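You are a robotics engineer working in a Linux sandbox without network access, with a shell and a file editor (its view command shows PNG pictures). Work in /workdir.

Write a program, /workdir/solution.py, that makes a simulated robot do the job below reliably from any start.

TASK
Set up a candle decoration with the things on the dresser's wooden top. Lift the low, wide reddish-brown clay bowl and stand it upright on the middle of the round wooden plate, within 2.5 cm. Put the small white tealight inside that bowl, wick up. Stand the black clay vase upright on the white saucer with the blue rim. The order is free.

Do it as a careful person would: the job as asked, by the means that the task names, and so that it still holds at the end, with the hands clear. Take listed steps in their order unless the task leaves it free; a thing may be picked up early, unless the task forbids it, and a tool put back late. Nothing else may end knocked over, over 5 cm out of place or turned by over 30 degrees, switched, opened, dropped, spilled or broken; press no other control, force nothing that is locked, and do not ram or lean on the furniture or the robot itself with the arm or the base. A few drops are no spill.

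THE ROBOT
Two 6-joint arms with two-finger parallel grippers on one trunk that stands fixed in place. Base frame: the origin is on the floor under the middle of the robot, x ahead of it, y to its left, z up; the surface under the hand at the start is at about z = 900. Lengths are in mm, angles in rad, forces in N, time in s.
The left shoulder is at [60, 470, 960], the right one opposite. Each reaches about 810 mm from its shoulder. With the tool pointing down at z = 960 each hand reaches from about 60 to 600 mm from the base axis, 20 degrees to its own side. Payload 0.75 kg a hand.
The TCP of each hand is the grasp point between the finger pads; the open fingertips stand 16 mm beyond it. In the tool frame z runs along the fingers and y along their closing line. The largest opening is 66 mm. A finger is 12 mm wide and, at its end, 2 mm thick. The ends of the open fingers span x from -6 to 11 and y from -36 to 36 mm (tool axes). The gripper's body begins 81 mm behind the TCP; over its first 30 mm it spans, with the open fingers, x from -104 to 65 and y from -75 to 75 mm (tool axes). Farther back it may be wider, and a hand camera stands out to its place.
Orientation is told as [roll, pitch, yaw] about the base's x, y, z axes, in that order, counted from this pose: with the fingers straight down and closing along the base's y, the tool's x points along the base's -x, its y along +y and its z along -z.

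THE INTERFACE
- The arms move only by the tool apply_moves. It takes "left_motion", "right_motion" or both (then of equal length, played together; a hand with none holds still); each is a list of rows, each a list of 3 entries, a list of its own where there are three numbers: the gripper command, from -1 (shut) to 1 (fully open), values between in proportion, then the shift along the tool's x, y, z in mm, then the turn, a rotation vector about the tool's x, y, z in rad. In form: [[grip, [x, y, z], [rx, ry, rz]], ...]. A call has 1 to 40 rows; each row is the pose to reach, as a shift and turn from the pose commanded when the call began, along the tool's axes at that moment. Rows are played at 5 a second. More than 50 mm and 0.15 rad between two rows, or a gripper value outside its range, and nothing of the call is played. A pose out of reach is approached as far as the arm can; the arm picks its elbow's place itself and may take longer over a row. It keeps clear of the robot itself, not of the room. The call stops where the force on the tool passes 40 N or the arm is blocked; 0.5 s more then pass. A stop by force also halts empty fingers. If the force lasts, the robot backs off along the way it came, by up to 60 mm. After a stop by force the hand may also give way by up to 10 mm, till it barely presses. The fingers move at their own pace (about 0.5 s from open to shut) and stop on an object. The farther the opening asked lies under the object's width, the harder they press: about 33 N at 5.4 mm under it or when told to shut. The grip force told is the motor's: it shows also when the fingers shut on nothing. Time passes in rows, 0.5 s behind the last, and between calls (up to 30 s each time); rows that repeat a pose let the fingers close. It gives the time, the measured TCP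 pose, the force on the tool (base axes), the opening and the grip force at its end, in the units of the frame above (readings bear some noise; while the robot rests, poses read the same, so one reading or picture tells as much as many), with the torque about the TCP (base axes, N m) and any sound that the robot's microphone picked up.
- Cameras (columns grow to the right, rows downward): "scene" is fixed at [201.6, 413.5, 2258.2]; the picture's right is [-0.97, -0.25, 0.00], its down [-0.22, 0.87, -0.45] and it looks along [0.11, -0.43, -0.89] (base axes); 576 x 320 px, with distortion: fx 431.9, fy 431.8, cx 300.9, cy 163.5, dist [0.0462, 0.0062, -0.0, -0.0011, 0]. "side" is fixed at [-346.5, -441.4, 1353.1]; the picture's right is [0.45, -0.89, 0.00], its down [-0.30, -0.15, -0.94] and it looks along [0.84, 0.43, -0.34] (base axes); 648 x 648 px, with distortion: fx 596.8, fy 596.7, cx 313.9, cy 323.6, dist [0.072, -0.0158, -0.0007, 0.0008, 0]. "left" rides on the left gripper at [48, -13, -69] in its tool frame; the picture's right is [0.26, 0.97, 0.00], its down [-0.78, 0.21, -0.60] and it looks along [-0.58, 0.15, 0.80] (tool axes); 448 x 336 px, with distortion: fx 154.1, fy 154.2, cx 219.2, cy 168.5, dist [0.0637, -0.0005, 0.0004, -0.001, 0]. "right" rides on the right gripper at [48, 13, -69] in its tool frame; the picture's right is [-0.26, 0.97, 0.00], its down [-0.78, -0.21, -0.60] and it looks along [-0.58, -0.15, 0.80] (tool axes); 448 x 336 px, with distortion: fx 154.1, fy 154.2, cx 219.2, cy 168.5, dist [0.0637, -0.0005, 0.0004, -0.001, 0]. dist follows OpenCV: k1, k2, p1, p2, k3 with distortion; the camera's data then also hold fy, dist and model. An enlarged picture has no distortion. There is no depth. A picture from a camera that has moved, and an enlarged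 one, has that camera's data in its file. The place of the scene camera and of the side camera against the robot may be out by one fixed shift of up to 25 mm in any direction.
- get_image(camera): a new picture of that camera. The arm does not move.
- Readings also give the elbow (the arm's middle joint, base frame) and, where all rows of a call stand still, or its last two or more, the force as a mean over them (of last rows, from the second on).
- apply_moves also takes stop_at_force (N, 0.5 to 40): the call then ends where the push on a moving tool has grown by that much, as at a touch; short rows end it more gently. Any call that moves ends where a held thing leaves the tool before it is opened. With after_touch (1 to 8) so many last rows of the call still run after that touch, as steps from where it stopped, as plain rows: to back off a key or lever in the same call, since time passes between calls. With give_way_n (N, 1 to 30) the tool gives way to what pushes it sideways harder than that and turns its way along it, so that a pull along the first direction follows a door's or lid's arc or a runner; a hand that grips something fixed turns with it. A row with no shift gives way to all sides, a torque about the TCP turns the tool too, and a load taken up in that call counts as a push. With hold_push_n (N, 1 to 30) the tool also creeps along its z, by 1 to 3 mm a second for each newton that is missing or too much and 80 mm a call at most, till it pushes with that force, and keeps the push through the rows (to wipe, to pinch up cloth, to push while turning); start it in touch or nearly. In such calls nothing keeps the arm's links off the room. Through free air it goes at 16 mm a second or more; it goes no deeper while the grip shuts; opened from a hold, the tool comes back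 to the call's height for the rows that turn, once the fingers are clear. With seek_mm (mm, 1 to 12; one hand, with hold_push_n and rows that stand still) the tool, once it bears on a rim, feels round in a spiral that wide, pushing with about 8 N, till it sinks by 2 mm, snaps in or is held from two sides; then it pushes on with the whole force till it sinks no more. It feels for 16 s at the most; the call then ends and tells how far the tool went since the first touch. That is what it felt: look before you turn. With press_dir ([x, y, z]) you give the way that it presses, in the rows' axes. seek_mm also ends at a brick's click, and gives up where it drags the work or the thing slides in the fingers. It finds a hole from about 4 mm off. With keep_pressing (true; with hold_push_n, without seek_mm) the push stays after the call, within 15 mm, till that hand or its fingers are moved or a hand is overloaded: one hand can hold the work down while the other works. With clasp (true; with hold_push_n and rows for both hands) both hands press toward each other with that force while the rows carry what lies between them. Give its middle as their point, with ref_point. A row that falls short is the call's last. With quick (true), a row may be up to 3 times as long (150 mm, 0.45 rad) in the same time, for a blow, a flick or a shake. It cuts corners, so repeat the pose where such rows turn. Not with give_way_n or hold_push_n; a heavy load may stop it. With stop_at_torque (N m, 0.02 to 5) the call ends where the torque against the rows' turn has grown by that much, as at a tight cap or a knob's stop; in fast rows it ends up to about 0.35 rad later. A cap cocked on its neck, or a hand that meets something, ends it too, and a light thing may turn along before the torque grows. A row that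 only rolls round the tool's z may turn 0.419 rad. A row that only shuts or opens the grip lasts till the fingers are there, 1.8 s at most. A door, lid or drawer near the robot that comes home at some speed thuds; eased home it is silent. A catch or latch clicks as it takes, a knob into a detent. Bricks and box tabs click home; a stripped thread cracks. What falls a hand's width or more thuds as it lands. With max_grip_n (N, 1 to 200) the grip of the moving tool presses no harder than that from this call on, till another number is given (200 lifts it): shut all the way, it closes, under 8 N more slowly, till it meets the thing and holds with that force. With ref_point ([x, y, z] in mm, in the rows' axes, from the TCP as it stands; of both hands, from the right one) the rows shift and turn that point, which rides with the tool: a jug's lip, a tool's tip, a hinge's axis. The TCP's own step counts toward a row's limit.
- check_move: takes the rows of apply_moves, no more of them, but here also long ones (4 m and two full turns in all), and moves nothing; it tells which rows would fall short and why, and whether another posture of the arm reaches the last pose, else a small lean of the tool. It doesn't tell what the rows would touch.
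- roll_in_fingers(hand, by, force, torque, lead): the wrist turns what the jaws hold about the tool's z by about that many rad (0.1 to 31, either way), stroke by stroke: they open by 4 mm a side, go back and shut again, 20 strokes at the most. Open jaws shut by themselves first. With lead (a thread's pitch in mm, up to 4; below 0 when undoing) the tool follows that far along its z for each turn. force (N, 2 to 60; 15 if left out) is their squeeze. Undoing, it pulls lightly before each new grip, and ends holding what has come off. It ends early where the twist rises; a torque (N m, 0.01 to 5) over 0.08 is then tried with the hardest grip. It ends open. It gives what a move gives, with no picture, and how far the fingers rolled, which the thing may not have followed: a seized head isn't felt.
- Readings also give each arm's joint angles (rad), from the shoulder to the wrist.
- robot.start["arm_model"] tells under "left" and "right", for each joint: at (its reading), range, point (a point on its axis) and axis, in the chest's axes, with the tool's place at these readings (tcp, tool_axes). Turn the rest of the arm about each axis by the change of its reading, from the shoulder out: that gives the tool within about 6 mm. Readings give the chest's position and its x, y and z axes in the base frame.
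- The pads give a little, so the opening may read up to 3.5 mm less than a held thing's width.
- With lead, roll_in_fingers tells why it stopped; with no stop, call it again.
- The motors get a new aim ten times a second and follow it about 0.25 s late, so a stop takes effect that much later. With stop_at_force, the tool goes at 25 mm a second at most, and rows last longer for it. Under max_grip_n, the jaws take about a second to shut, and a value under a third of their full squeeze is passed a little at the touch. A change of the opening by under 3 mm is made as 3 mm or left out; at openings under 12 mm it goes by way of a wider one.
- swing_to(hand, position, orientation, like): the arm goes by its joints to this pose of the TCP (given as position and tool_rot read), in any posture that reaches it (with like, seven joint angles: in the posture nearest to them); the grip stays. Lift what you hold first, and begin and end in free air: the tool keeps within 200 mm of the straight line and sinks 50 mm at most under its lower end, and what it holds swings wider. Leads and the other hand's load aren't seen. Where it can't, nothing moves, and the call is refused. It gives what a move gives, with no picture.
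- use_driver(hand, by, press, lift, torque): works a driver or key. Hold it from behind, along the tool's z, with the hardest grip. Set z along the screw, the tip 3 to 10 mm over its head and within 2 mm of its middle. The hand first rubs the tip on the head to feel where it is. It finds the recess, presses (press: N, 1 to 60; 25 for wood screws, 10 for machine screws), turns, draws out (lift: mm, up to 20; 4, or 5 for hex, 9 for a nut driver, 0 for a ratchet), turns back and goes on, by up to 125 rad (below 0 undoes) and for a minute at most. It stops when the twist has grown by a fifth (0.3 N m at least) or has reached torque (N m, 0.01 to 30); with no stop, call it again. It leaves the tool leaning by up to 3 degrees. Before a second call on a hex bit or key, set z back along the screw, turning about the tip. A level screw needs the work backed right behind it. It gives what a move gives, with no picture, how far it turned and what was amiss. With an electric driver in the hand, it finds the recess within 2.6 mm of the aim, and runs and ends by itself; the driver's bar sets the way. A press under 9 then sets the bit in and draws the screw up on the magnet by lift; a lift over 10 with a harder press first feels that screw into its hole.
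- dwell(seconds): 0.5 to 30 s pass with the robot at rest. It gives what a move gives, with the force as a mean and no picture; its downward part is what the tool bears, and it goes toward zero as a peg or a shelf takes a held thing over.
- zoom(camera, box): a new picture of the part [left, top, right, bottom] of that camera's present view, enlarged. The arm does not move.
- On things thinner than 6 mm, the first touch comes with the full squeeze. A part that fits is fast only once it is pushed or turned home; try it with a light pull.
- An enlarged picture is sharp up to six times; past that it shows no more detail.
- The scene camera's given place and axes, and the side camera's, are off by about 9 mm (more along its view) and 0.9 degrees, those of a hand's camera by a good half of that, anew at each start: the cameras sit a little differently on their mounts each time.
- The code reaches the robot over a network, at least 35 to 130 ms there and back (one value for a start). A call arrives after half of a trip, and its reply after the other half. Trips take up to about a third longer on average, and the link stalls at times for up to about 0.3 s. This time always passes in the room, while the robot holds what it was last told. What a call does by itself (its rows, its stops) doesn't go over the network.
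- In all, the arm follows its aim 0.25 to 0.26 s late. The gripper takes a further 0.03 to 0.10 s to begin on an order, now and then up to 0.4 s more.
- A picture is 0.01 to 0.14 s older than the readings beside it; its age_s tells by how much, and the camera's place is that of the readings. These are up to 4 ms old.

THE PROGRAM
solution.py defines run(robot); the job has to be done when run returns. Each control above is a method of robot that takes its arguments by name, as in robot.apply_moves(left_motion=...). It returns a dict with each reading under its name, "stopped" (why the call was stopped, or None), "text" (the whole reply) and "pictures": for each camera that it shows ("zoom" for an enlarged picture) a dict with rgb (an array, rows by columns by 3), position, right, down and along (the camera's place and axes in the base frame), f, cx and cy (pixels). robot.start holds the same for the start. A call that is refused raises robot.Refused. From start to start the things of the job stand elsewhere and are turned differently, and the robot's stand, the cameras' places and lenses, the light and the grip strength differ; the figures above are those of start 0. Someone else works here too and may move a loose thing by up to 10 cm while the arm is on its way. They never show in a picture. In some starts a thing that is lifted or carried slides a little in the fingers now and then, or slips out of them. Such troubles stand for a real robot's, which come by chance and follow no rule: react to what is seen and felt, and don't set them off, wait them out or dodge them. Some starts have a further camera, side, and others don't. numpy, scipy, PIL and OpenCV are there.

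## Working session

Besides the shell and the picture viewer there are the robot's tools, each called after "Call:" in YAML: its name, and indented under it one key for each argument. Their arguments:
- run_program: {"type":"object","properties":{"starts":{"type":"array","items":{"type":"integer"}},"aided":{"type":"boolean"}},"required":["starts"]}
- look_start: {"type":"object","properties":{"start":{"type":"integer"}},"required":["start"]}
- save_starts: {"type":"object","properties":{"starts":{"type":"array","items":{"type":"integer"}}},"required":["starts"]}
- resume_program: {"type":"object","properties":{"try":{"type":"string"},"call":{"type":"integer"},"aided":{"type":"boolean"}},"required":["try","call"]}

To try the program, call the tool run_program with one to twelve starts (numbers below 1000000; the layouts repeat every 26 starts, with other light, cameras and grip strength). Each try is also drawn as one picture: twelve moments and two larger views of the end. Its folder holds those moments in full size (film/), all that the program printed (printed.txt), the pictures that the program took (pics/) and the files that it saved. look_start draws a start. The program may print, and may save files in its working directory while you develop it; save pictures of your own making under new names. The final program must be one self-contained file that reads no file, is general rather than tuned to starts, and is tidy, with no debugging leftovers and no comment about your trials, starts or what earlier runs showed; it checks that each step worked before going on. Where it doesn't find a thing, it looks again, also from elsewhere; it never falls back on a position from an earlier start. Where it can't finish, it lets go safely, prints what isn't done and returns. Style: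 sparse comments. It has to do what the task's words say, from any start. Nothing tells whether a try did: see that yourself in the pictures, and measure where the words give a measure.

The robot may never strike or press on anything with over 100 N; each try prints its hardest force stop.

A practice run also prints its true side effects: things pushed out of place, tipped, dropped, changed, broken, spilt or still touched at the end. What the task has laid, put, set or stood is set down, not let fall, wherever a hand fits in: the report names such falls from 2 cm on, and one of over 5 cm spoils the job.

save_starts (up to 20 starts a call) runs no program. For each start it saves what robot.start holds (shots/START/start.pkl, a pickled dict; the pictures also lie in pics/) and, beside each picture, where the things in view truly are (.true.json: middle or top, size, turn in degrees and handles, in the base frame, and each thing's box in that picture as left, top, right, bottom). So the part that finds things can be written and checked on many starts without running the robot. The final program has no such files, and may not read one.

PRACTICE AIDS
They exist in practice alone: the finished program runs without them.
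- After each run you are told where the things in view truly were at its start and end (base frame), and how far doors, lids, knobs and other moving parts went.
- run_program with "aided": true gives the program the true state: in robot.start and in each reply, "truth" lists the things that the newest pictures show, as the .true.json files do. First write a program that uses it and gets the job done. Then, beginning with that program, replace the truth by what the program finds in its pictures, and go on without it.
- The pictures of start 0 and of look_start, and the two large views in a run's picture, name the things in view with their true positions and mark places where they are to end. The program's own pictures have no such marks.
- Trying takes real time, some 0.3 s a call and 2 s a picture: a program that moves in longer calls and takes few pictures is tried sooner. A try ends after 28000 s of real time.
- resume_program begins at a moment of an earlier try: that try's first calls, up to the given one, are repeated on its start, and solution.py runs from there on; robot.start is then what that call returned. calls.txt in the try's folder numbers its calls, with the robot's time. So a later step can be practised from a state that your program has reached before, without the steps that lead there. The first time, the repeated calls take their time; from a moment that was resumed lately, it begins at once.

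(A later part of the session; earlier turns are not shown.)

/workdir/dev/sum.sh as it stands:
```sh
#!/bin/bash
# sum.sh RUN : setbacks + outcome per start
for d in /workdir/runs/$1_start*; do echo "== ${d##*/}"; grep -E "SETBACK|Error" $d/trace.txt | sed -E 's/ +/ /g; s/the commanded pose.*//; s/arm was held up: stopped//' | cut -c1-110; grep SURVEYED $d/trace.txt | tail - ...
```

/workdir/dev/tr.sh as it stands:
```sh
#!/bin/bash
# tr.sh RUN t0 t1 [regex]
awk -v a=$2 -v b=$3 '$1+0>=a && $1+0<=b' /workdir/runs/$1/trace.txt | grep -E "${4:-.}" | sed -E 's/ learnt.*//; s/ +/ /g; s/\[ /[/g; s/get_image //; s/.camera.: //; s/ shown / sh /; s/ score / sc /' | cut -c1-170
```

Call:
run_program:
  starts: [23,26,27,28,29,30,31,32]
  aided: true

```text
start 23: the program ran to its end; ended at 191 s after 98 calls; force stops 0; side effects: none; picture: runs/020_start23/film.png
truly, at the start (base frame, mm): clay bowl middle [421.0, 141.0, 934.0], turned -100.0 degrees; wooden plate middle [574.0, -110.0, 908.0], turned -73.0 degrees; tealight middle [300.0, -70.0, 908.0], turned 4.0 degrees; clay bowl top [421.0, 141.0, 905.0], turned -100.0 degrees; black clay vase middle [485.0, -376.0, 993.0], turned 40.0 degrees; saucer middle [315.0, -195.0, 908.0], turned -179.0 degrees; coin middle [370.0, -356.0, 901.0], turned -90.0 degrees; coin middle [390.0, -391.0, 901.0], turned -90.0 degrees; coin middle [370.0, -426.0, 901.0], turned -90.0 degrees; coin middle [390.0, -461.0, 901.0], turned -90.0 degrees; spare mate gourd middle [545.0, 33.0, 1363.0], turned -89.0 degrees; spare mate gourd middle [548.0, -68.0, 1363.0], turned -90.0 degrees; felt polishing block middle [450.0, 364.0, 917.0], turned -90.0 degrees; clay jug middle [564.0, 155.0, 1394.0], turned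 -90.0 degrees; button tin lid middle [608.0, -450.0, 1024.0], turned to -0.0 degrees (shut 0.0, open 100.0); dresser top drawer middle [447.0, -10.0, 747.0], slid to 0.0 (shut 0.0, open 310.0)
truly, at the end (base frame, mm): clay bowl middle [573.0, -114.0, 950.0], turned -118.0 degrees; wooden plate middle [574.0, -110.0, 908.0], turned -73.0 degrees; tealight middle [570.0, -114.0, 929.0], turned 12.0 degrees; clay bowl top [573.0, -114.0, 921.0], turned -118.0 degrees; black clay vase middle [311.0, -189.0, 997.0], turned 77.0 degrees; saucer middle [315.0, -195.0, 908.0], turned -179.0 degrees; coin middle [370.0, -426.0, 901.0], turned -90.0 degrees; coin middle [390.0, -461.0, 901.0], turned -90.0 degrees; coin middle [370.0, -356.0, 901.0], turned -90.0 degrees; coin middle [390.0, -391.0, 901.0], turned -90.0 degrees; felt polishing block middle [450.0, 364.0, 917.0], turned -90.0 degrees; button tin lid middle [608.0, -450.0, 1024.0], turned to -0.0 degrees (shut 0.0, open 100.0); coin tin lid middle [608.0, -590.0, 1024.0], turned to -0.0 degrees (shut 0.0, open 100.0)
truly, parts that move: button tin lid turns from 0 (shut) to 100 (open) degrees: -0 at the start, -0 to -0 on the way, -0 at the end; dresser top drawer slides from 0 (shut) to 310 (open) mm: 0 at the start, 0 to 0 on the way, 0 at the end; radio tuning knob turns from 0 (shut) to 270 (open) degrees: 0 at the start, 0 to 0 on the way, 0 at the end; radio volume knob turns from 0 (shut) to 270 (open) degrees: 0 at the start, 0 to 0 on the way, 0 at the end; coin tin lid turns from 0 (shut) to 100 (open) degrees: -0 at the start, -0 to -0 on the way, -0 at the end; dresser third drawer slides from 0 (shut) to 310 (open) mm: 0 at the start, 0 to 0 on the way, 0 at the end; sweet tin lid turns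 from 0 (shut) to 100 (open) degrees: -0 at the start, -0 to -0 on the way, -0 at the end
end 191.2

start 26: the program ran to its end; ended at 221 s after 117 calls; force stops 0; side effects: none; picture: runs/020_start26/film.png
truly, at the start (base frame, mm): clay bowl middle [473.0, 75.0, 934.0], turned 14.0 degrees; wooden plate middle [618.0, -179.0, 908.0], turned 177.0 degrees; tealight middle [350.0, -194.0, 908.0], turned 118.0 degrees; clay bowl top [473.0, 75.0, 905.0], turned 14.0 degrees; black clay vase middle [515.0, -454.0, 993.0], turned -75.0 degrees; saucer middle [385.0, -305.0, 908.0], turned -83.0 degrees; radio volume knob middle [554.0, 445.0, 956.0], turned to 0.0 degrees (shut 0.0, open 270.0); radio tuning knob middle [547.0, 399.0, 956.0], turned to 0.0 degrees (shut 0.0, open 270.0); radio middle [612.0, 489.0, 996.0], turned -98.0 degrees; coin middle [420.0, -459.0, 901.0], turned -90.0 degrees; felt polishing block middle [500.0, 261.0, 917.0], turned -90.0 degrees; coin middle [440.0, -494.0, 901.0], turned -90.0 degrees; wine tumbler middle [606.0, 474.0, 1359.0], turned -72.0 degrees; coin middle [420.0, -529.0, 901.0], turned -90.0 degrees; wine tumbler middle [608.0, 567.0, 1359.0], turned -110.0 degrees; coffee cup middle [602.0, -390.0, 1345.0], turned -90.0 degrees
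truly, at the end (base frame, mm): clay bowl middle [617.0, -182.0, 950.0], turned -4.0 degrees; wooden plate middle [618.0, -179.0, 908.0], turned 177.0 degrees; tealight middle [621.0, -188.0, 929.0], turned 86.0 degrees; clay bowl top [617.0, -182.0, 921.0], turned -4.0 degrees; black clay vase middle [379.0, -303.0, 997.0], turned -42.0 degrees; saucer middle [385.0, -305.0, 908.0], turned -83.0 degrees; coin middle [420.0, -459.0, 901.0], turned -90.0 degrees; coin middle [420.0, -529.0, 901.0], turned -90.0 degrees; coin middle [440.0, -494.0, 901.0], turned -90.0 degrees; coin middle [440.0, -564.0, 901.0], turned -90.0 degrees; radio volume knob middle [554.0, 445.0, 956.0], turned to 0.0 degrees (shut 0.0, open 270.0); radio tuning knob middle [547.0, 399.0, 956.0], turned to 0.0 degrees (shut 0.0, open 270.0); felt polishing block middle [500.0, 261.0, 917.0], turned -90.0 degrees; radio middle [612.0, 489.0, 996.0], turned -98.0 degrees
truly, parts that move: radio volume knob turns from 0 (shut) to 270 (open) degrees: 0 at the start, 0 to 0 on the way, 0 at the end; radio tuning knob turns from 0 (shut) to 270 (open) degrees: 0 at the start, 0 to 0 on the way, 0 at the end; button tin lid turns from 0 (shut) to 100 (open) degrees: -0 at the start, -0 to -0 on the way, -0 at the end; dresser top drawer slides from 0 (shut) to 310 (open) mm: 0 at the start, 0 to 0 on the way, 0 at the end; dresser third drawer slides from 0 (shut) to 310 (open) mm: 0 at the start, 0 to 0 on the way, 0 at the end; coin tin lid turns from 0 (shut) to 100 (open) degrees: -0 at the start, -0 to -0 on the way, -0 at the end
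end 220.9

start 27: the program ran to its end; ended at 233 s after 125 calls; force stops 0; side effects: none; picture: runs/020_start27/film.png
truly, at the start (base frame, mm): clay bowl middle [458.0, 158.0, 934.0], turned 70.0 degrees; wooden plate middle [567.0, -50.0, 908.0], turned -90.0 degrees; tealight middle [357.0, 160.0, 908.0], turned 14.0 degrees; clay bowl top [458.0, 158.0, 905.0], turned 70.0 degrees; black clay vase middle [557.0, -310.0, 993.0], turned -90.0 degrees; saucer middle [357.0, -195.0, 908.0], turned 165.0 degrees; coin middle [427.0, -350.0, 901.0], turned -90.0 degrees; spare mate gourd middle [548.0, -118.0, 1363.0], turned -90.0 degrees; spare mate gourd middle [545.0, -17.0, 1363.0], turned -89.0 degrees; coin middle [447.0, -385.0, 901.0], turned -90.0 degrees; clay jug middle [564.0, 105.0, 1394.0], turned -90.0 degrees; coin middle [427.0, -420.0, 901.0], turned -90.0 degrees; dresser top drawer middle [447.0, -60.0, 747.0], slid to 0.0 (shut 0.0, open 310.0); felt polishing block middle [507.0, 370.0, 917.0], turned -90.0 degrees; coin middle [447.0, -455.0, 901.0], turned -90.0 degrees
truly, at the end (base frame, mm): clay bowl middle [568.0, -52.0, 950.0], turned 69.0 degrees; wooden plate middle [567.0, -50.0, 908.0], turned -90.0 degrees; tealight middle [561.0, -44.0, 929.0], turned 52.0 degrees; clay bowl top [568.0, -52.0, 921.0], turned 69.0 degrees; black clay vase middle [350.0, -197.0, 997.0], turned -83.0 degrees; saucer middle [357.0, -195.0, 908.0], turned 165.0 degrees; coin middle [427.0, -420.0, 901.0], turned -90.0 degrees; coin middle [447.0, -455.0, 901.0], turned -90.0 degrees; coin middle [427.0, -350.0, 901.0], turned -90.0 degrees; coin middle [447.0, -385.0, 901.0], turned -90.0 degrees; felt polishing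 block middle [507.0, 370.0, 917.0], turned -90.0 degrees; radio tuning knob middle [554.0, 508.0, 956.0], turned to 0.0 degrees (shut 0.0, open 270.0); radio volume knob middle [561.0, 554.0, 956.0], turned to 0.0 degrees (shut 0.0, open 270.0); button tin lid middle [608.0, -500.0, 1024.0], turned to -0.0 degrees (shut 0.0, open 100.0)
truly, parts that move: dresser top drawer slides from 0 (shut) to 310 (open) mm: 0 at the start, 0 to 0 on the way, 0 at the end; radio tuning knob turns from 0 (shut) to 270 (open) degrees: 0 at the start, 0 to 0 on the way, 0 at the end; radio volume knob turns from 0 (shut) to 270 (open) degrees: 0 at the start, 0 to 0 on the way, 0 at the end; button tin lid turns from 0 (shut) to 100 (open) degrees: -0 at the start, -0 to -0 on the way, -0 at the end; dresser third drawer slides from 0 (shut) to 310 (open) mm: 0 at the start, 0 to 0 on the way, 0 at the end; coin tin lid turns from 0 (shut) to 100 (open) degrees: -0 at the start, -0 to -0 on the way, -0 at the end
the left arm was held up: stopped in row 5 (left hand): the held thing left the tool; the commanded pose is now the measured one
end 233.2

start 28: the program ran to its end; ended at 209 s after 114 calls; force stops 0; side effects: none; picture: runs/020_start28/film.png
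truly, at the start (base frame, mm): clay bowl middle [558.0, 220.0, 934.0], turned -90.0 degrees; wooden plate middle [618.0, 0.0, 908.0], turned -90.0 degrees; tealight middle [453.0, 171.0, 908.0], turned -72.0 degrees; clay bowl top [558.0, 220.0, 905.0], turned -90.0 degrees; black clay vase middle [608.0, -260.0, 993.0], turned -90.0 degrees; saucer middle [384.0, -37.0, 908.0], turned 179.0 degrees; coin middle [478.0, -300.0, 901.0], turned -90.0 degrees; spare mate gourd middle [598.0, -68.0, 1363.0], turned -90.0 degrees; radio volume knob middle [612.0, 604.0, 956.0], turned to 0.0 degrees (shut 0.0, open 270.0); spare mate gourd middle [595.0, 33.0, 1363.0], turned -89.0 degrees; radio tuning knob middle [605.0, 558.0, 956.0], turned to 0.0 degrees (shut 0.0, open 270.0); coin middle [498.0, -335.0, 901.0], turned -90.0 degrees; coin middle [478.0, -370.0, 901.0], turned -90.0 degrees; dresser top drawer middle [497.0, -10.0, 747.0], slid to 0.0 (shut 0.0, open 310.0); wine tumbler middle [608.0, 711.0, 1359.0], turned -89.0 degrees; wine tumbler middle [608.0, 617.0, 1359.0], turned -110.0 degrees
truly, at the end (base frame, mm): clay bowl middle [613.0, 3.0, 950.0], turned -109.0 degrees; wooden plate middle [618.0, 0.0, 908.0], turned -90.0 degrees; tealight middle [611.0, 10.0, 929.0], turned -76.0 degrees; clay bowl top [613.0, 3.0, 921.0], turned -109.0 degrees; black clay vase middle [380.0, -35.0, 997.0], turned -59.0 degrees; saucer middle [384.0, -37.0, 908.0], turned 179.0 degrees; coin middle [478.0, -370.0, 901.0], turned -90.0 degrees; coin middle [498.0, -405.0, 901.0], turned -90.0 degrees; coin middle [478.0, -300.0, 901.0], turned -90.0 degrees; coin middle [498.0, -335.0, 901.0], turned -90.0 degrees; felt polishing block middle [558.0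, 420.0, 917.0], turned -90.0 degrees
truly, parts that move: radio volume knob turns from 0 (shut) to 270 (open) degrees: 0 at the start, 0 to 0 on the way, 0 at the end; radio tuning knob turns from 0 (shut) to 270 (open) degrees: 0 at the start, 0 to 0 on the way, 0 at the end; dresser top drawer slides from 0 (shut) to 310 (open) mm: 0 at the start, 0 to 0 on the way, 0 at the end; dresser third drawer slides from 0 (shut) to 310 (open) mm: 0 at the start, 0 to 0 on the way, 0 at the end; button tin lid turns from 0 (shut) to 100 (open) degrees: -0 at the start, -0 to -0 on the way, -0 at the end; coin tin lid turns from 0 (shut) to 100 (open) degrees: -0 at the start, -0 to -0 on the way, -0 at the end
the tealight is not in the fingers
end 209.0

start 29: the program ran to its end; ended at 254 s after 136 calls; force stops 0; side effects: none; picture: runs/020_start29/film.png
truly, at the start (base frame, mm): clay bowl middle [547.0, 120.0, 934.0], turned -90.0 degrees; wooden plate middle [649.0, -89.0, 908.0], turned 77.0 degrees; tealight middle [428.0, 68.0, 908.0], turned 147.0 degrees; clay bowl top [547.0, 120.0, 905.0], turned -90.0 degrees; black clay vase middle [521.0, -318.0, 993.0], turned -158.0 degrees; saucer middle [410.0, -131.0, 908.0], turned 3.0 degrees; radio volume knob middle [601.0, 504.0, 956.0], turned to 0.0 degrees (shut 0.0, open 270.0); wine tumbler middle [606.0, 710.0, 1359.0], turned -70.0 degrees; radio middle [659.0, 548.0, 996.0], turned -98.0 degrees; radio tuning knob middle [594.0, 458.0, 956.0], turned to 0.0 degrees (shut 0.0, open 270.0); coin middle [467.0, -400.0, 901.0], turned -90.0 degrees; spare mate gourd middle [595.0, -67.0, 1363.0], turned -89.0 degrees; spare mate gourd middle [598.0, -168.0, 1363.0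], turned -90.0 degrees; dresser top drawer middle [497.0, -110.0, 747.0], slid to 0.0 (shut 0.0, open 310.0); coin middle [487.0, -435.0, 901.0], turned -90.0 degrees
truly, at the end (base frame, mm): clay bowl middle [650.0, -92.0, 950.0], turned -120.0 degrees; wooden plate middle [649.0, -89.0, 908.0], turned 77.0 degrees; tealight middle [653.0, -100.0, 929.0], turned 133.0 degrees; clay bowl top [650.0, -92.0, 921.0], turned -120.0 degrees; black clay vase middle [407.0, -124.0, 997.0], turned -131.0 degrees; saucer middle [410.0, -131.0, 908.0], turned 3.0 degrees; coin middle [467.0, -470.0, 901.0], turned -90.0 degrees; coin middle [467.0, -400.0, 901.0], turned -90.0 degrees; coin middle [487.0, -505.0, 901.0], turned -90.0 degrees; coin middle [487.0, -435.0, 901.0], turned -90.0 degrees; radio tuning knob middle [594.0, 458.0, 956.0], turned to 0.0 degrees (shut 0.0, open 270.0); felt polishing block middle [547.0, 320.0, 917.0], turned -90.0 degrees; radio volume knob middle [601.0, 504.0, 956.0], turned to 0.0 degrees (shut 0.0, open 270.0)
truly, parts that move: radio volume knob turns from 0 (shut) to 270 (open) degrees: 0 at the start, 0 to 0 on the way, 0 at the end; radio tuning knob turns from 0 (shut) to 270 (open) degrees: 0 at the start, 0 to 0 on the way, 0 at the end; dresser top drawer slides from 0 (shut) to 310 (open) mm: 0 at the start, 0 to 0 on the way, 0 at the end; dresser third drawer slides from 0 (shut) to 310 (open) mm: 0 at the start, 0 to 0 on the way, 0 at the end; button tin lid turns from 0 (shut) to 100 (open) degrees: -0 at the start, -0 to -0 on the way, -0 at the end; coin tin lid turns from 0 (shut) to 100 (open) degrees: -0 at the start, -0 to -0 on the way, -0 at the end
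the tealight is not in the fingers
end 254.4

start 30: the program ran to its end; ended at 212 s after 108 calls; force stops 0; side effects: none; picture: runs/020_start30/film.png
truly, at the start (base frame, mm): clay bowl middle [408.0, 204.0, 934.0], turned -168.0 degrees; wooden plate middle [570.0, 0.0, 908.0], turned -90.0 degrees; tealight middle [321.0, 7.0, 908.0], turned 138.0 degrees; clay bowl top [408.0, 204.0, 905.0], turned -168.0 degrees; black clay vase middle [560.0, -260.0, 993.0], turned -90.0 degrees; saucer middle [348.0, -124.0, 908.0], turned -133.0 degrees; coin middle [430.0, -300.0, 901.0], turned -90.0 degrees; coin middle [450.0, -335.0, 901.0], turned -90.0 degrees; spare mate gourd middle [545.0, 33.0, 1363.0], turned -89.0 degrees; spare mate gourd middle [548.0, -68.0, 1363.0], turned -90.0 degrees; coin middle [430.0, -370.0, 901.0], turned -90.0 degrees; clay jug middle [564.0, 155.0, 1394.0], turned -90.0 degrees; coin middle [450.0, -405.0, 901.0], turned -90.0 degrees; dresser top drawer middle [447.0, -10.0, 747.0], slid to 0.0 (shut 0.0, open 310.0); felt polishing block middle [510.0, 420.0, 917.0], turned -90.0 degrees
truly, at the end (base frame, mm): clay bowl middle [567.0, 1.0, 950.0], turned 161.0 degrees; wooden plate middle [570.0, 0.0, 908.0], turned -90.0 degrees; tealight middle [565.0, -5.0, 929.0], turned 108.0 degrees; clay bowl top [567.0, 1.0, 921.0], turned 161.0 degrees; black clay vase middle [345.0, -119.0, 997.0], turned -64.0 degrees; saucer middle [348.0, -124.0, 908.0], turned -133.0 degrees; coin middle [430.0, -370.0, 901.0], turned -90.0 degrees; coin middle [450.0, -405.0, 901.0], turned -90.0 degrees; coin middle [450.0, -335.0, 901.0], turned -90.0 degrees; coin middle [430.0, -300.0, 901.0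], turned -90.0 degrees; felt polishing block middle [510.0, 420.0, 917.0], turned -90.0 degrees; radio tuning knob middle [557.0, 558.0, 956.0], turned to 0.0 degrees (shut 0.0, open 270.0); button tin lid middle [608.0, -450.0, 1024.0], turned to -0.0 degrees (shut 0.0, open 100.0); radio volume knob middle [564.0, 604.0, 956.0], turned to 0.0 degrees (shut 0.0, open 270.0); coin tin lid middle [608.0, -590.0, 1024.0], turned to -0.0 degrees (shut 0.0, open 100.0)
truly, parts that move: dresser top drawer slides from 0 (shut) to 310 (open) mm: 0 at the start, 0 to 0 on the way, 0 at the end; radio tuning knob turns from 0 (shut) to 270 (open) degrees: 0 at the start, 0 to 0 on the way, 0 at the end; radio volume knob turns from 0 (shut) to 270 (open) degrees: 0 at the start, 0 to 0 on the way, 0 at the end; button tin lid turns from 0 (shut) to 100 (open) degrees: -0 at the start, -0 to -0 on the way, -0 at the end; coin tin lid turns from 0 (shut) to 100 (open) degrees: -0 at the start, -0 to -0 on the way, -0 at the end; dresser third drawer slides from 0 (shut) to 310 (open) mm: 0 at the start, 0 to 0 on the way, 0 at the end
the tealight is not in the fingers
end 211.4

start 31: the program ran to its end; ended at 230 s after 124 calls; force stops 0; side effects: none; picture: runs/020_start31/film.png
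truly, at the start (base frame, mm): clay bowl middle [468.0, 111.0, 934.0], turned -164.0 degrees; wooden plate middle [582.0, -150.0, 908.0], turned -99.0 degrees; tealight middle [378.0, -140.0, 908.0], turned -25.0 degrees; clay bowl top [468.0, 111.0, 905.0], turned -164.0 degrees; black clay vase middle [482.0, -511.0, 993.0], turned -17.0 degrees; saucer middle [347.0, -280.0, 908.0], turned -49.0 degrees; radio tuning knob middle [497.0, 439.0, 956.0], turned to 0.0 degrees (shut 0.0, open 270.0); radio volume knob middle [504.0, 485.0, 956.0], turned to 0.0 degrees (shut 0.0, open 270.0); radio middle [562.0, 529.0, 996.0], turned -98.0 degrees; felt polishing block middle [450.0, 301.0, 917.0], turned -90.0 degrees; coin middle [370.0, -419.0, 901.0], turned -90.0 degrees; open tin of wax middle [610.0, 301.0, 911.0], turned -90.0 degrees; coin middle [390.0, -454.0, 901.0], turned -90.0 degrees; coin middle [370.0, -489.0, 901.0], turned -90.0 degrees; spare mate gourd middle [548.0, -118.0, 1363.0], turned -90.0 degrees; coffee cup middle [552.0, -390.0, 1345.0], turned -90.0 degrees
truly, at the end (base frame, mm): clay bowl middle [586.0, -154.0, 950.0], turned -178.0 degrees; wooden plate middle [582.0, -150.0, 908.0], turned -99.0 degrees; tealight middle [580.0, -163.0, 929.0], turned -8.0 degrees; clay bowl top [586.0, -154.0, 921.0], turned -178.0 degrees; black clay vase middle [345.0, -279.0, 997.0], turned 29.0 degrees; saucer middle [347.0, -280.0, 908.0], turned -49.0 degrees; coin middle [370.0, -489.0, 901.0], turned -90.0 degrees; coin middle [370.0, -419.0, 901.0], turned -90.0 degrees; coin middle [390.0, -454.0, 901.0], turned -90.0 degrees; coin middle [390.0, -524.0, 901.0], turned -90.0 degrees; radio tuning knob middle [497.0, 439.0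, 956.0], turned to 0.0 degrees (shut 0.0, open 270.0); radio volume knob middle [504.0, 485.0, 956.0], turned to 0.0 degrees (shut 0.0, open 270.0); felt polishing block middle [450.0, 301.0, 917.0], turned -90.0 degrees; radio middle [562.0, 529.0, 996.0], turned -98.0 degrees; coffee cup middle [553.0, -506.0, 1345.0], turned -91.0 degrees; coffee cup middle [552.0, -390.0, 1345.0], turned -90.0 degrees
truly, parts that move: radio tuning knob turns from 0 (shut) to 270 (open) degrees: 0 at the start, 0 to 0 on the way, 0 at the end; radio volume knob turns from 0 (shut) to 270 (open) degrees: 0 at the start, 0 to 0 on the way, 0 at the end; dresser top drawer slides from 0 (shut) to 310 (open) mm: 0 at the start, 0 to 0 on the way, 0 at the end; dresser third drawer slides from 0 (shut) to 310 (open) mm: 0 at the start, 0 to 0 on the way, 0 at the end; button tin lid turns from 0 (shut) to 100 (open) degrees: -0 at the start, -0 to -0 on the way, -0 at the end; coin tin lid turns from 0 (shut) to 100 (open) degrees: -0 at the start, -0 to -0 on the way, -0 at the end; sweet tin lid turns from 0 (shut) to 100 (open) degrees: -0 at the start, -0 to -0 on the way, -0 at the end
end 229.9

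start 32: the program ran to its end; ended at 186 s after 96 calls; force stops 0; side effects: none; picture: runs/020_start32/film.png
truly, at the start (base frame, mm): clay bowl middle [444.0, 78.0, 934.0], turned 157.0 degrees; wooden plate middle [510.0, -157.0, 908.0], turned -90.0 degrees; tealight middle [308.0, 54.0, 908.0], turned -43.0 degrees; clay bowl top [444.0, 78.0, 905.0], turned 157.0 degrees; black clay vase middle [463.0, -444.0, 993.0], turned -18.0 degrees; saucer middle [370.0, -307.0, 908.0], turned -90.0 degrees; coin middle [370.0, -457.0, 901.0], turned -90.0 degrees; spare mate gourd middle [548.0, -168.0, 1363.0], turned -90.0 degrees; felt polishing block middle [450.0, 263.0, 917.0], turned -90.0 degrees; coin middle [390.0, -492.0, 901.0], turned -90.0 degrees; coin middle [370.0, -527.0, 901.0], turned -90.0 degrees; spare mate gourd middle [545.0, -67.0, 1363.0], turned -89.0 degrees; clay jug middle [564.0, 55.0, 1394.0], turned -90.0 degrees; coin middle [390.0, -562.0, 901.0], turned -90.0 degrees; button tin lid middle [608.0, -550.0, 1024.0], turned to -0.0 degrees (shut 0.0, open 100.0); dresser top drawer middle [447.0, -110.0, 747.0], slid to 0.0 (shut 0.0, open 310.0)
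truly, at the end (base frame, mm): clay bowl middle [511.0, -156.0, 950.0], turned 123.0 degrees; wooden plate middle [510.0, -157.0, 908.0], turned -90.0 degrees; tealight middle [508.0, -158.0, 929.0], turned -39.0 degrees; clay bowl top [511.0, -156.0, 921.0], turned 123.0 degrees; black clay vase middle [365.0, -307.0, 997.0], turned 8.0 degrees; saucer middle [370.0, -307.0, 908.0], turned -90.0 degrees; coin middle [370.0, -457.0, 901.0], turned -90.0 degrees; coin middle [370.0, -527.0, 901.0], turned -90.0 degrees; coin middle [390.0, -492.0, 901.0], turned -90.0 degrees; coin middle [390.0, -562.0, 901.0], turned -90.0 degrees; radio volume knob middle [504.0, 447.0, 956.0], turned to 0.0 degrees (shut 0.0, open 270.0); radio tuning knob middle [497.0, 401.0, 956.0], turned to 0.0 degrees (shut 0.0, open 270.0); felt polishing block middle [450.0, 263.0, 917.0], turned -90.0 degrees; radio middle [562.0, 491.0, 996.0], turned -98.0 degrees; button tin lid middle [608.0, -550.0, 1024.0], turned to -0.0 degrees (shut 0.0, open 100.0)
truly, parts that move: button tin lid turns from 0 (shut) to 100 (open) degrees: -0 at the start, -0 to -0 on the way, -0 at the end; dresser top drawer slides from 0 (shut) to 310 (open) mm: 0 at the start, 0 to 0 on the way, 0 at the end; radio tuning knob turns from 0 (shut) to 270 (open) degrees: 0 at the start, 0 to 0 on the way, 0 at the end; radio volume knob turns from 0 (shut) to 270 (open) degrees: 0 at the start, 0 to 0 on the way, 0 at the end; dresser third drawer slides from 0 (shut) to 310 (open) mm: 0 at the start, 0 to 0 on the way, 0 at the end; coin tin lid turns from 0 (shut) to 100 (open) degrees: -0 at the start, -0 to -0 on the way, -0 at the end
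end 185.6
```

```bash
cd /workdir; cp solution.py dev/solution_020.py; dev/sum.sh 020 | grep -v SURV; for r in 27 28 29 30; do t=$(grep -m1 SETBACK runs/020_start$r/trace.txt | awk '{print int($1)}'); echo "== $r"; dev/tr.sh 020_start$r $((t-8)) $((t+1)) 'seen|SETB|##|true|TEXT|fingers|go' | cut -c1-130; done; grep -c LEANS runs/020*/trace.txt
```

```text
== 020_start23
== 020_start26
== 020_start27
 93.4 SETBACK the left  in row 5 (left hand): the held thing left the tool; 
== 020_start28
 38.9 SETBACK the tealight is not in the fingers
== 020_start29
 34.0 SETBACK the tealight is not in the fingers
== 020_start30
 37.8 SETBACK the tealight is not in the fingers
== 020_start31
== 020_start32
== 27
 87.9 go r [228.8 -329.3 1125. ] tilt 46 roll 0 w 323 miss [-0.4 1.2 0.9] F 14 gap 66.0
 90.3 go r [369.9 -211.6 1100. ] tilt 46 roll 0 w 383 miss [1.4 0.5 2.6] F 14 gap 66.0
 90.3 seen bowl [565.3 -32.4 914.6] lean [3.6 -1.7] sh 1.00 fit 0.62 sc 0.62 err [3.3 3.6 2.6]
 90.3 seen plate [570.2 -49.8 895.1] lean [-1.4 -0.5] sh 0.74 fit 1.00 sc 0.88 err [3.2 0.2 -4.9]
 92.6 true bowl [555.0, -23.0, 950.0] 0 [916.0, 983.0]
 92.6 true tealight [566.0, -24.0, 929.0] 0 [921.0, 937.0]
 92.6 TEXT stopped in row 5 (left hand): the held thing left the tool; the commanded pose is now the measured one
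 93.4 SETBACK the left arm was held up: stopped in row 5 (left hand): the held thing left the tool; the commanded pose is now the 
 93.4 ## recover
== 28
 30.7 go l [456.6 161.4 1018.5] tilt 1 roll -45 w 575 miss [1. 0.4 0.3] F 23 gap 60.1
 30.7 seen tealight [456.7 161.2 898.5] lean [1.2 -1.1] sh 1.00 fit 1.00 sc 1.00 err [3.7 -9.8 -1.5]
 33.7 go l [454.4 158.7 958.5] tilt 0 roll -45 w 551 miss [0.8 0.5 -2.5] F 14 gap 60.1
 33.7 seen tealight [454.3 162.9 898.6] lean [0.1 -0.5] sh 1.00 fit 1.00 sc 1.00 err [1.3 -8.1 -1.4]
 35.4 true tealight [458.0, 120.0, 908.0] 0 [900.0, 916.0]
 35.4 go l [453.8 162.8 908.5] tilt 0 roll -45 w 530 miss [-0.1 3.1 -11. ] F 25 gap 58.8
 36.1 go l [453.8 162.8 908.5] tilt 0 roll -45 w 530 miss [-0.1 2.9 -10.9] F 18 gap 59.2
 36.9 go l [453.8 162.8 908.5] tilt 0 roll -45 w 530 miss [-0.1 2.9 -10.9] F 29 gap 59.4
 38.9 true tealight [458.0, 124.0, 908.0] 0 [900.0, 916.0]
 38.9 fingers l 0 -> 0.0 17.3 miss [-0. 2.4 -11.1]
 38.9 SETBACK the tealight is not in the fingers
 38.9 ## recover
== 29
 26.7 go l [438. 60.6 1018.1] tilt 14 roll 17 w 576 miss [0.3 -1.2 2.6] F 28 gap 66.0
 26.7 seen tealight [432.5 72.7 903.4] lean [0.8 -0.9] sh 1.00 fit 1.00 sc 1.00 err [4.5 4.7 3.4]
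 28.0 fingers l 60 -> 59.8 0.1 miss [-0.4 -1.2 1.3]
 29.6 true tealight [430.0, 65.0, 908.0] 0 [900.0, 916.0]
 29.6 go l [430.7 71.2 958.5] tilt 4 roll 15 w 574 miss [1. -0.4 -0.7] F 4 gap 59.8
 29.6 true tealight [434.0, 57.0, 908.0] 0 [900.0, 916.0]
 29.6 seen tealight [430.2 64.5 900.3] lean [-0.3 -0.1] sh 1.00 fit 1.00 sc 1.00 err [-3.8 7.5 0.3]
 32.0 true tealight [473.0, -8.0, 908.0] 0 [900.0, 916.0]
 32.0 go l [430.1 64.8 908.5] tilt 0 roll 15 w 574 miss [-0.4 -1.5 -1.6] F 10 gap 59.8
 34.0 fingers l 0 -> 0.0 26.2 miss [-0.5 -1.8 -1.1]
 34.0 SETBACK the tealight is not in the fingers
 34.0 ## recover
== 30
 29.8 go l [337. 30.6 1018.5] tilt 5 roll 0 w 574 miss [-0. -2.2 2.8] F 20 gap 65.9
 29.8 seen tealight [325.3 9.5 898.6] lean [0. -0.5] sh 1.00 fit 1.00 sc 1.00 err [4.3 2.5 -1.4]
 31.2 fingers l 60 -> 59.9 0.0 miss [-0.6 -1.4 2.7]
 33.8 go l [324.3 9.5 958.5] tilt 0 roll 0 w 573 miss [-0.9 -0.6 2.3] F 5 gap 59.9
 33.8 seen tealight [323.5 7.4 898.5] lean [0.5 -0.4] sh 1.00 fit 1.00 sc 1.00 err [2.5 0.4 -1.5]
 35.5 true tealight [406.0, 6.0, 908.0] 0 [900.0, 916.0]
 35.5 go l [323.1 6.9 908.5] tilt 0 roll 0 w 559 miss [-0.2 -0. -1.7] F 9 gap 59.9
 37.8 fingers l 0 -> 0.0 26.2 miss [0.2 -0.7 -1.2]
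 37.8 SETBACK the tealight is not in the fingers
 37.8 ## recover
runs/020_start23/trace.txt:0
runs/020_start26/trace.txt:0
runs/020_start27/trace.txt:0
runs/020_start28/trace.txt:0
runs/020_start29/trace.txt:0
runs/020_start30/trace.txt:0
runs/020_start31/trace.txt:0
runs/020_start32/trace.txt:1
```

```bash
cd /workdir && ls && wc -l dev/*.py && cat dev/build.sh && grep -n "LEANS" -B6 -A6 runs/020_start32/trace.txt | cut -c1-220
```

```text
__pycache__
dev
pics
runs
shots
solution.py
start0
view
     1 dev/V.py
    91 dev/aided1.py
    29 dev/char1.py
     8 dev/crop.py
     9 dev/ed.py
    23 dev/exp1.py
     4 dev/exp2.py
    66 dev/fing.py
    42 dev/head.py
    28 dev/hv.py
    12 dev/jl.py
   451 dev/job.py
    29 dev/lib.py
     5 dev/m2.py
    90 dev/mock.py
    21 dev/mont.py
   278 dev/motion.py
     3 dev/only_vase.py
    15 dev/ov.py
    77 dev/prof.py
    30 dev/prof2.py
    20 dev/rl.py
  1085 dev/solution_020.py
     9 dev/t1.py
    13 dev/t2.py
     2 dev/t3.py
    38 dev/t_bowl.py
    34 dev/t_col.py
    11 dev/t_fing.py
    14 dev/t_fk.py
    37 dev/t_fp.py
    37 dev/t_fp2.py
    37 dev/t_fp3.py
    14 dev/t_hand.py
    26 dev/t_neck.py
    26 dev/t_reg.py
    21 dev/t_scan.py
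    13 dev/t_scene.py
    17 dev/t_spot.py
    22 dev/t_tail.py
    82 dev/tail.py
   232 dev/vision.py
   226 dev/vision_018.py
     5 dev/vl.py
  3333 total
#!/bin/bash
cd /workdir/dev
cat head.py vision.py motion.py job.py > /workdir/solution.py
for f in "$@"; do cat $f >> /workdir/solution.py; done
python -m py_compile /workdir/solution.py && wc -l /workdir/solution.py
77-  83.1    seen bowl [468.4  56.8 881.7] lean [-8.2 -7.2] shown 0.96 fit 0.88 score 0.87 err [ 23.4 -20.2 -18.3]
78-  83.1       level r [447.9  80.4 900. ] skew [-2.6  9.7  4.2] raised 17.2
79-  84.6 fingers r 36 -> 36.0 0.0 miss [1.7 0.5 3.8]
80-  87.4 go r [411.6  29.  993.8] tilt 25 roll 90 w 569 miss [0.4 2.3 0.2] F 9 gap 36.0 learnt [[0, -1, -4, 0, 0, 0], [-1, -1, -2, 0, 0, 0]] way [1, 1, 1, -1, -1, 1] missed [4, 7, -14, -8, 5, 8] q [1.02, 0.84, 0.7, -0.2
81-  87.4 pic 10 get_image {'camera': 'right'}
82-  87.4    seen bowl [450.5  82.  907.9] lean [-1.3 -0.2] shown 0.70 fit 0.86 score 0.74 err [5.5 5.  7.9]
83:  87.4       LEANS r [450.5  82.  907.9] skew [-2.6  9.7  4.2] raised 17.2
84-  90.2 go r [424.9  47.3 961.6] tilt 27 roll 90 w 576 miss [-0.6  0.   1.9] F 24 gap 36.0 learnt [[1, 0, -5, 0, 0, 0], [0, 0, -5, 0, 0, 0]] way [0, 1, -1, -1, -1, 1] missed [0, -12, 18, 4, -13, -2] q [1.02, 0.95, 0.62
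85-  92.1       true bowl [449.0, 71.0, 935.0] 3 [898.0, 973.0]
86-  92.1       true tealight [446.0, 70.0, 915.0] 3 [906.0, 924.0]
87-  92.1 fingers r 0 -> 4.0 21.1 miss [-0.2 -0.6 -1.7]
88-  95.1       true bowl [450.0, 71.0, 980.0] 8 [940.0, 1020.0]
89-  95.1       true tealight [448.0, 71.0, 959.0] 8 [948.0, 970.0]
```

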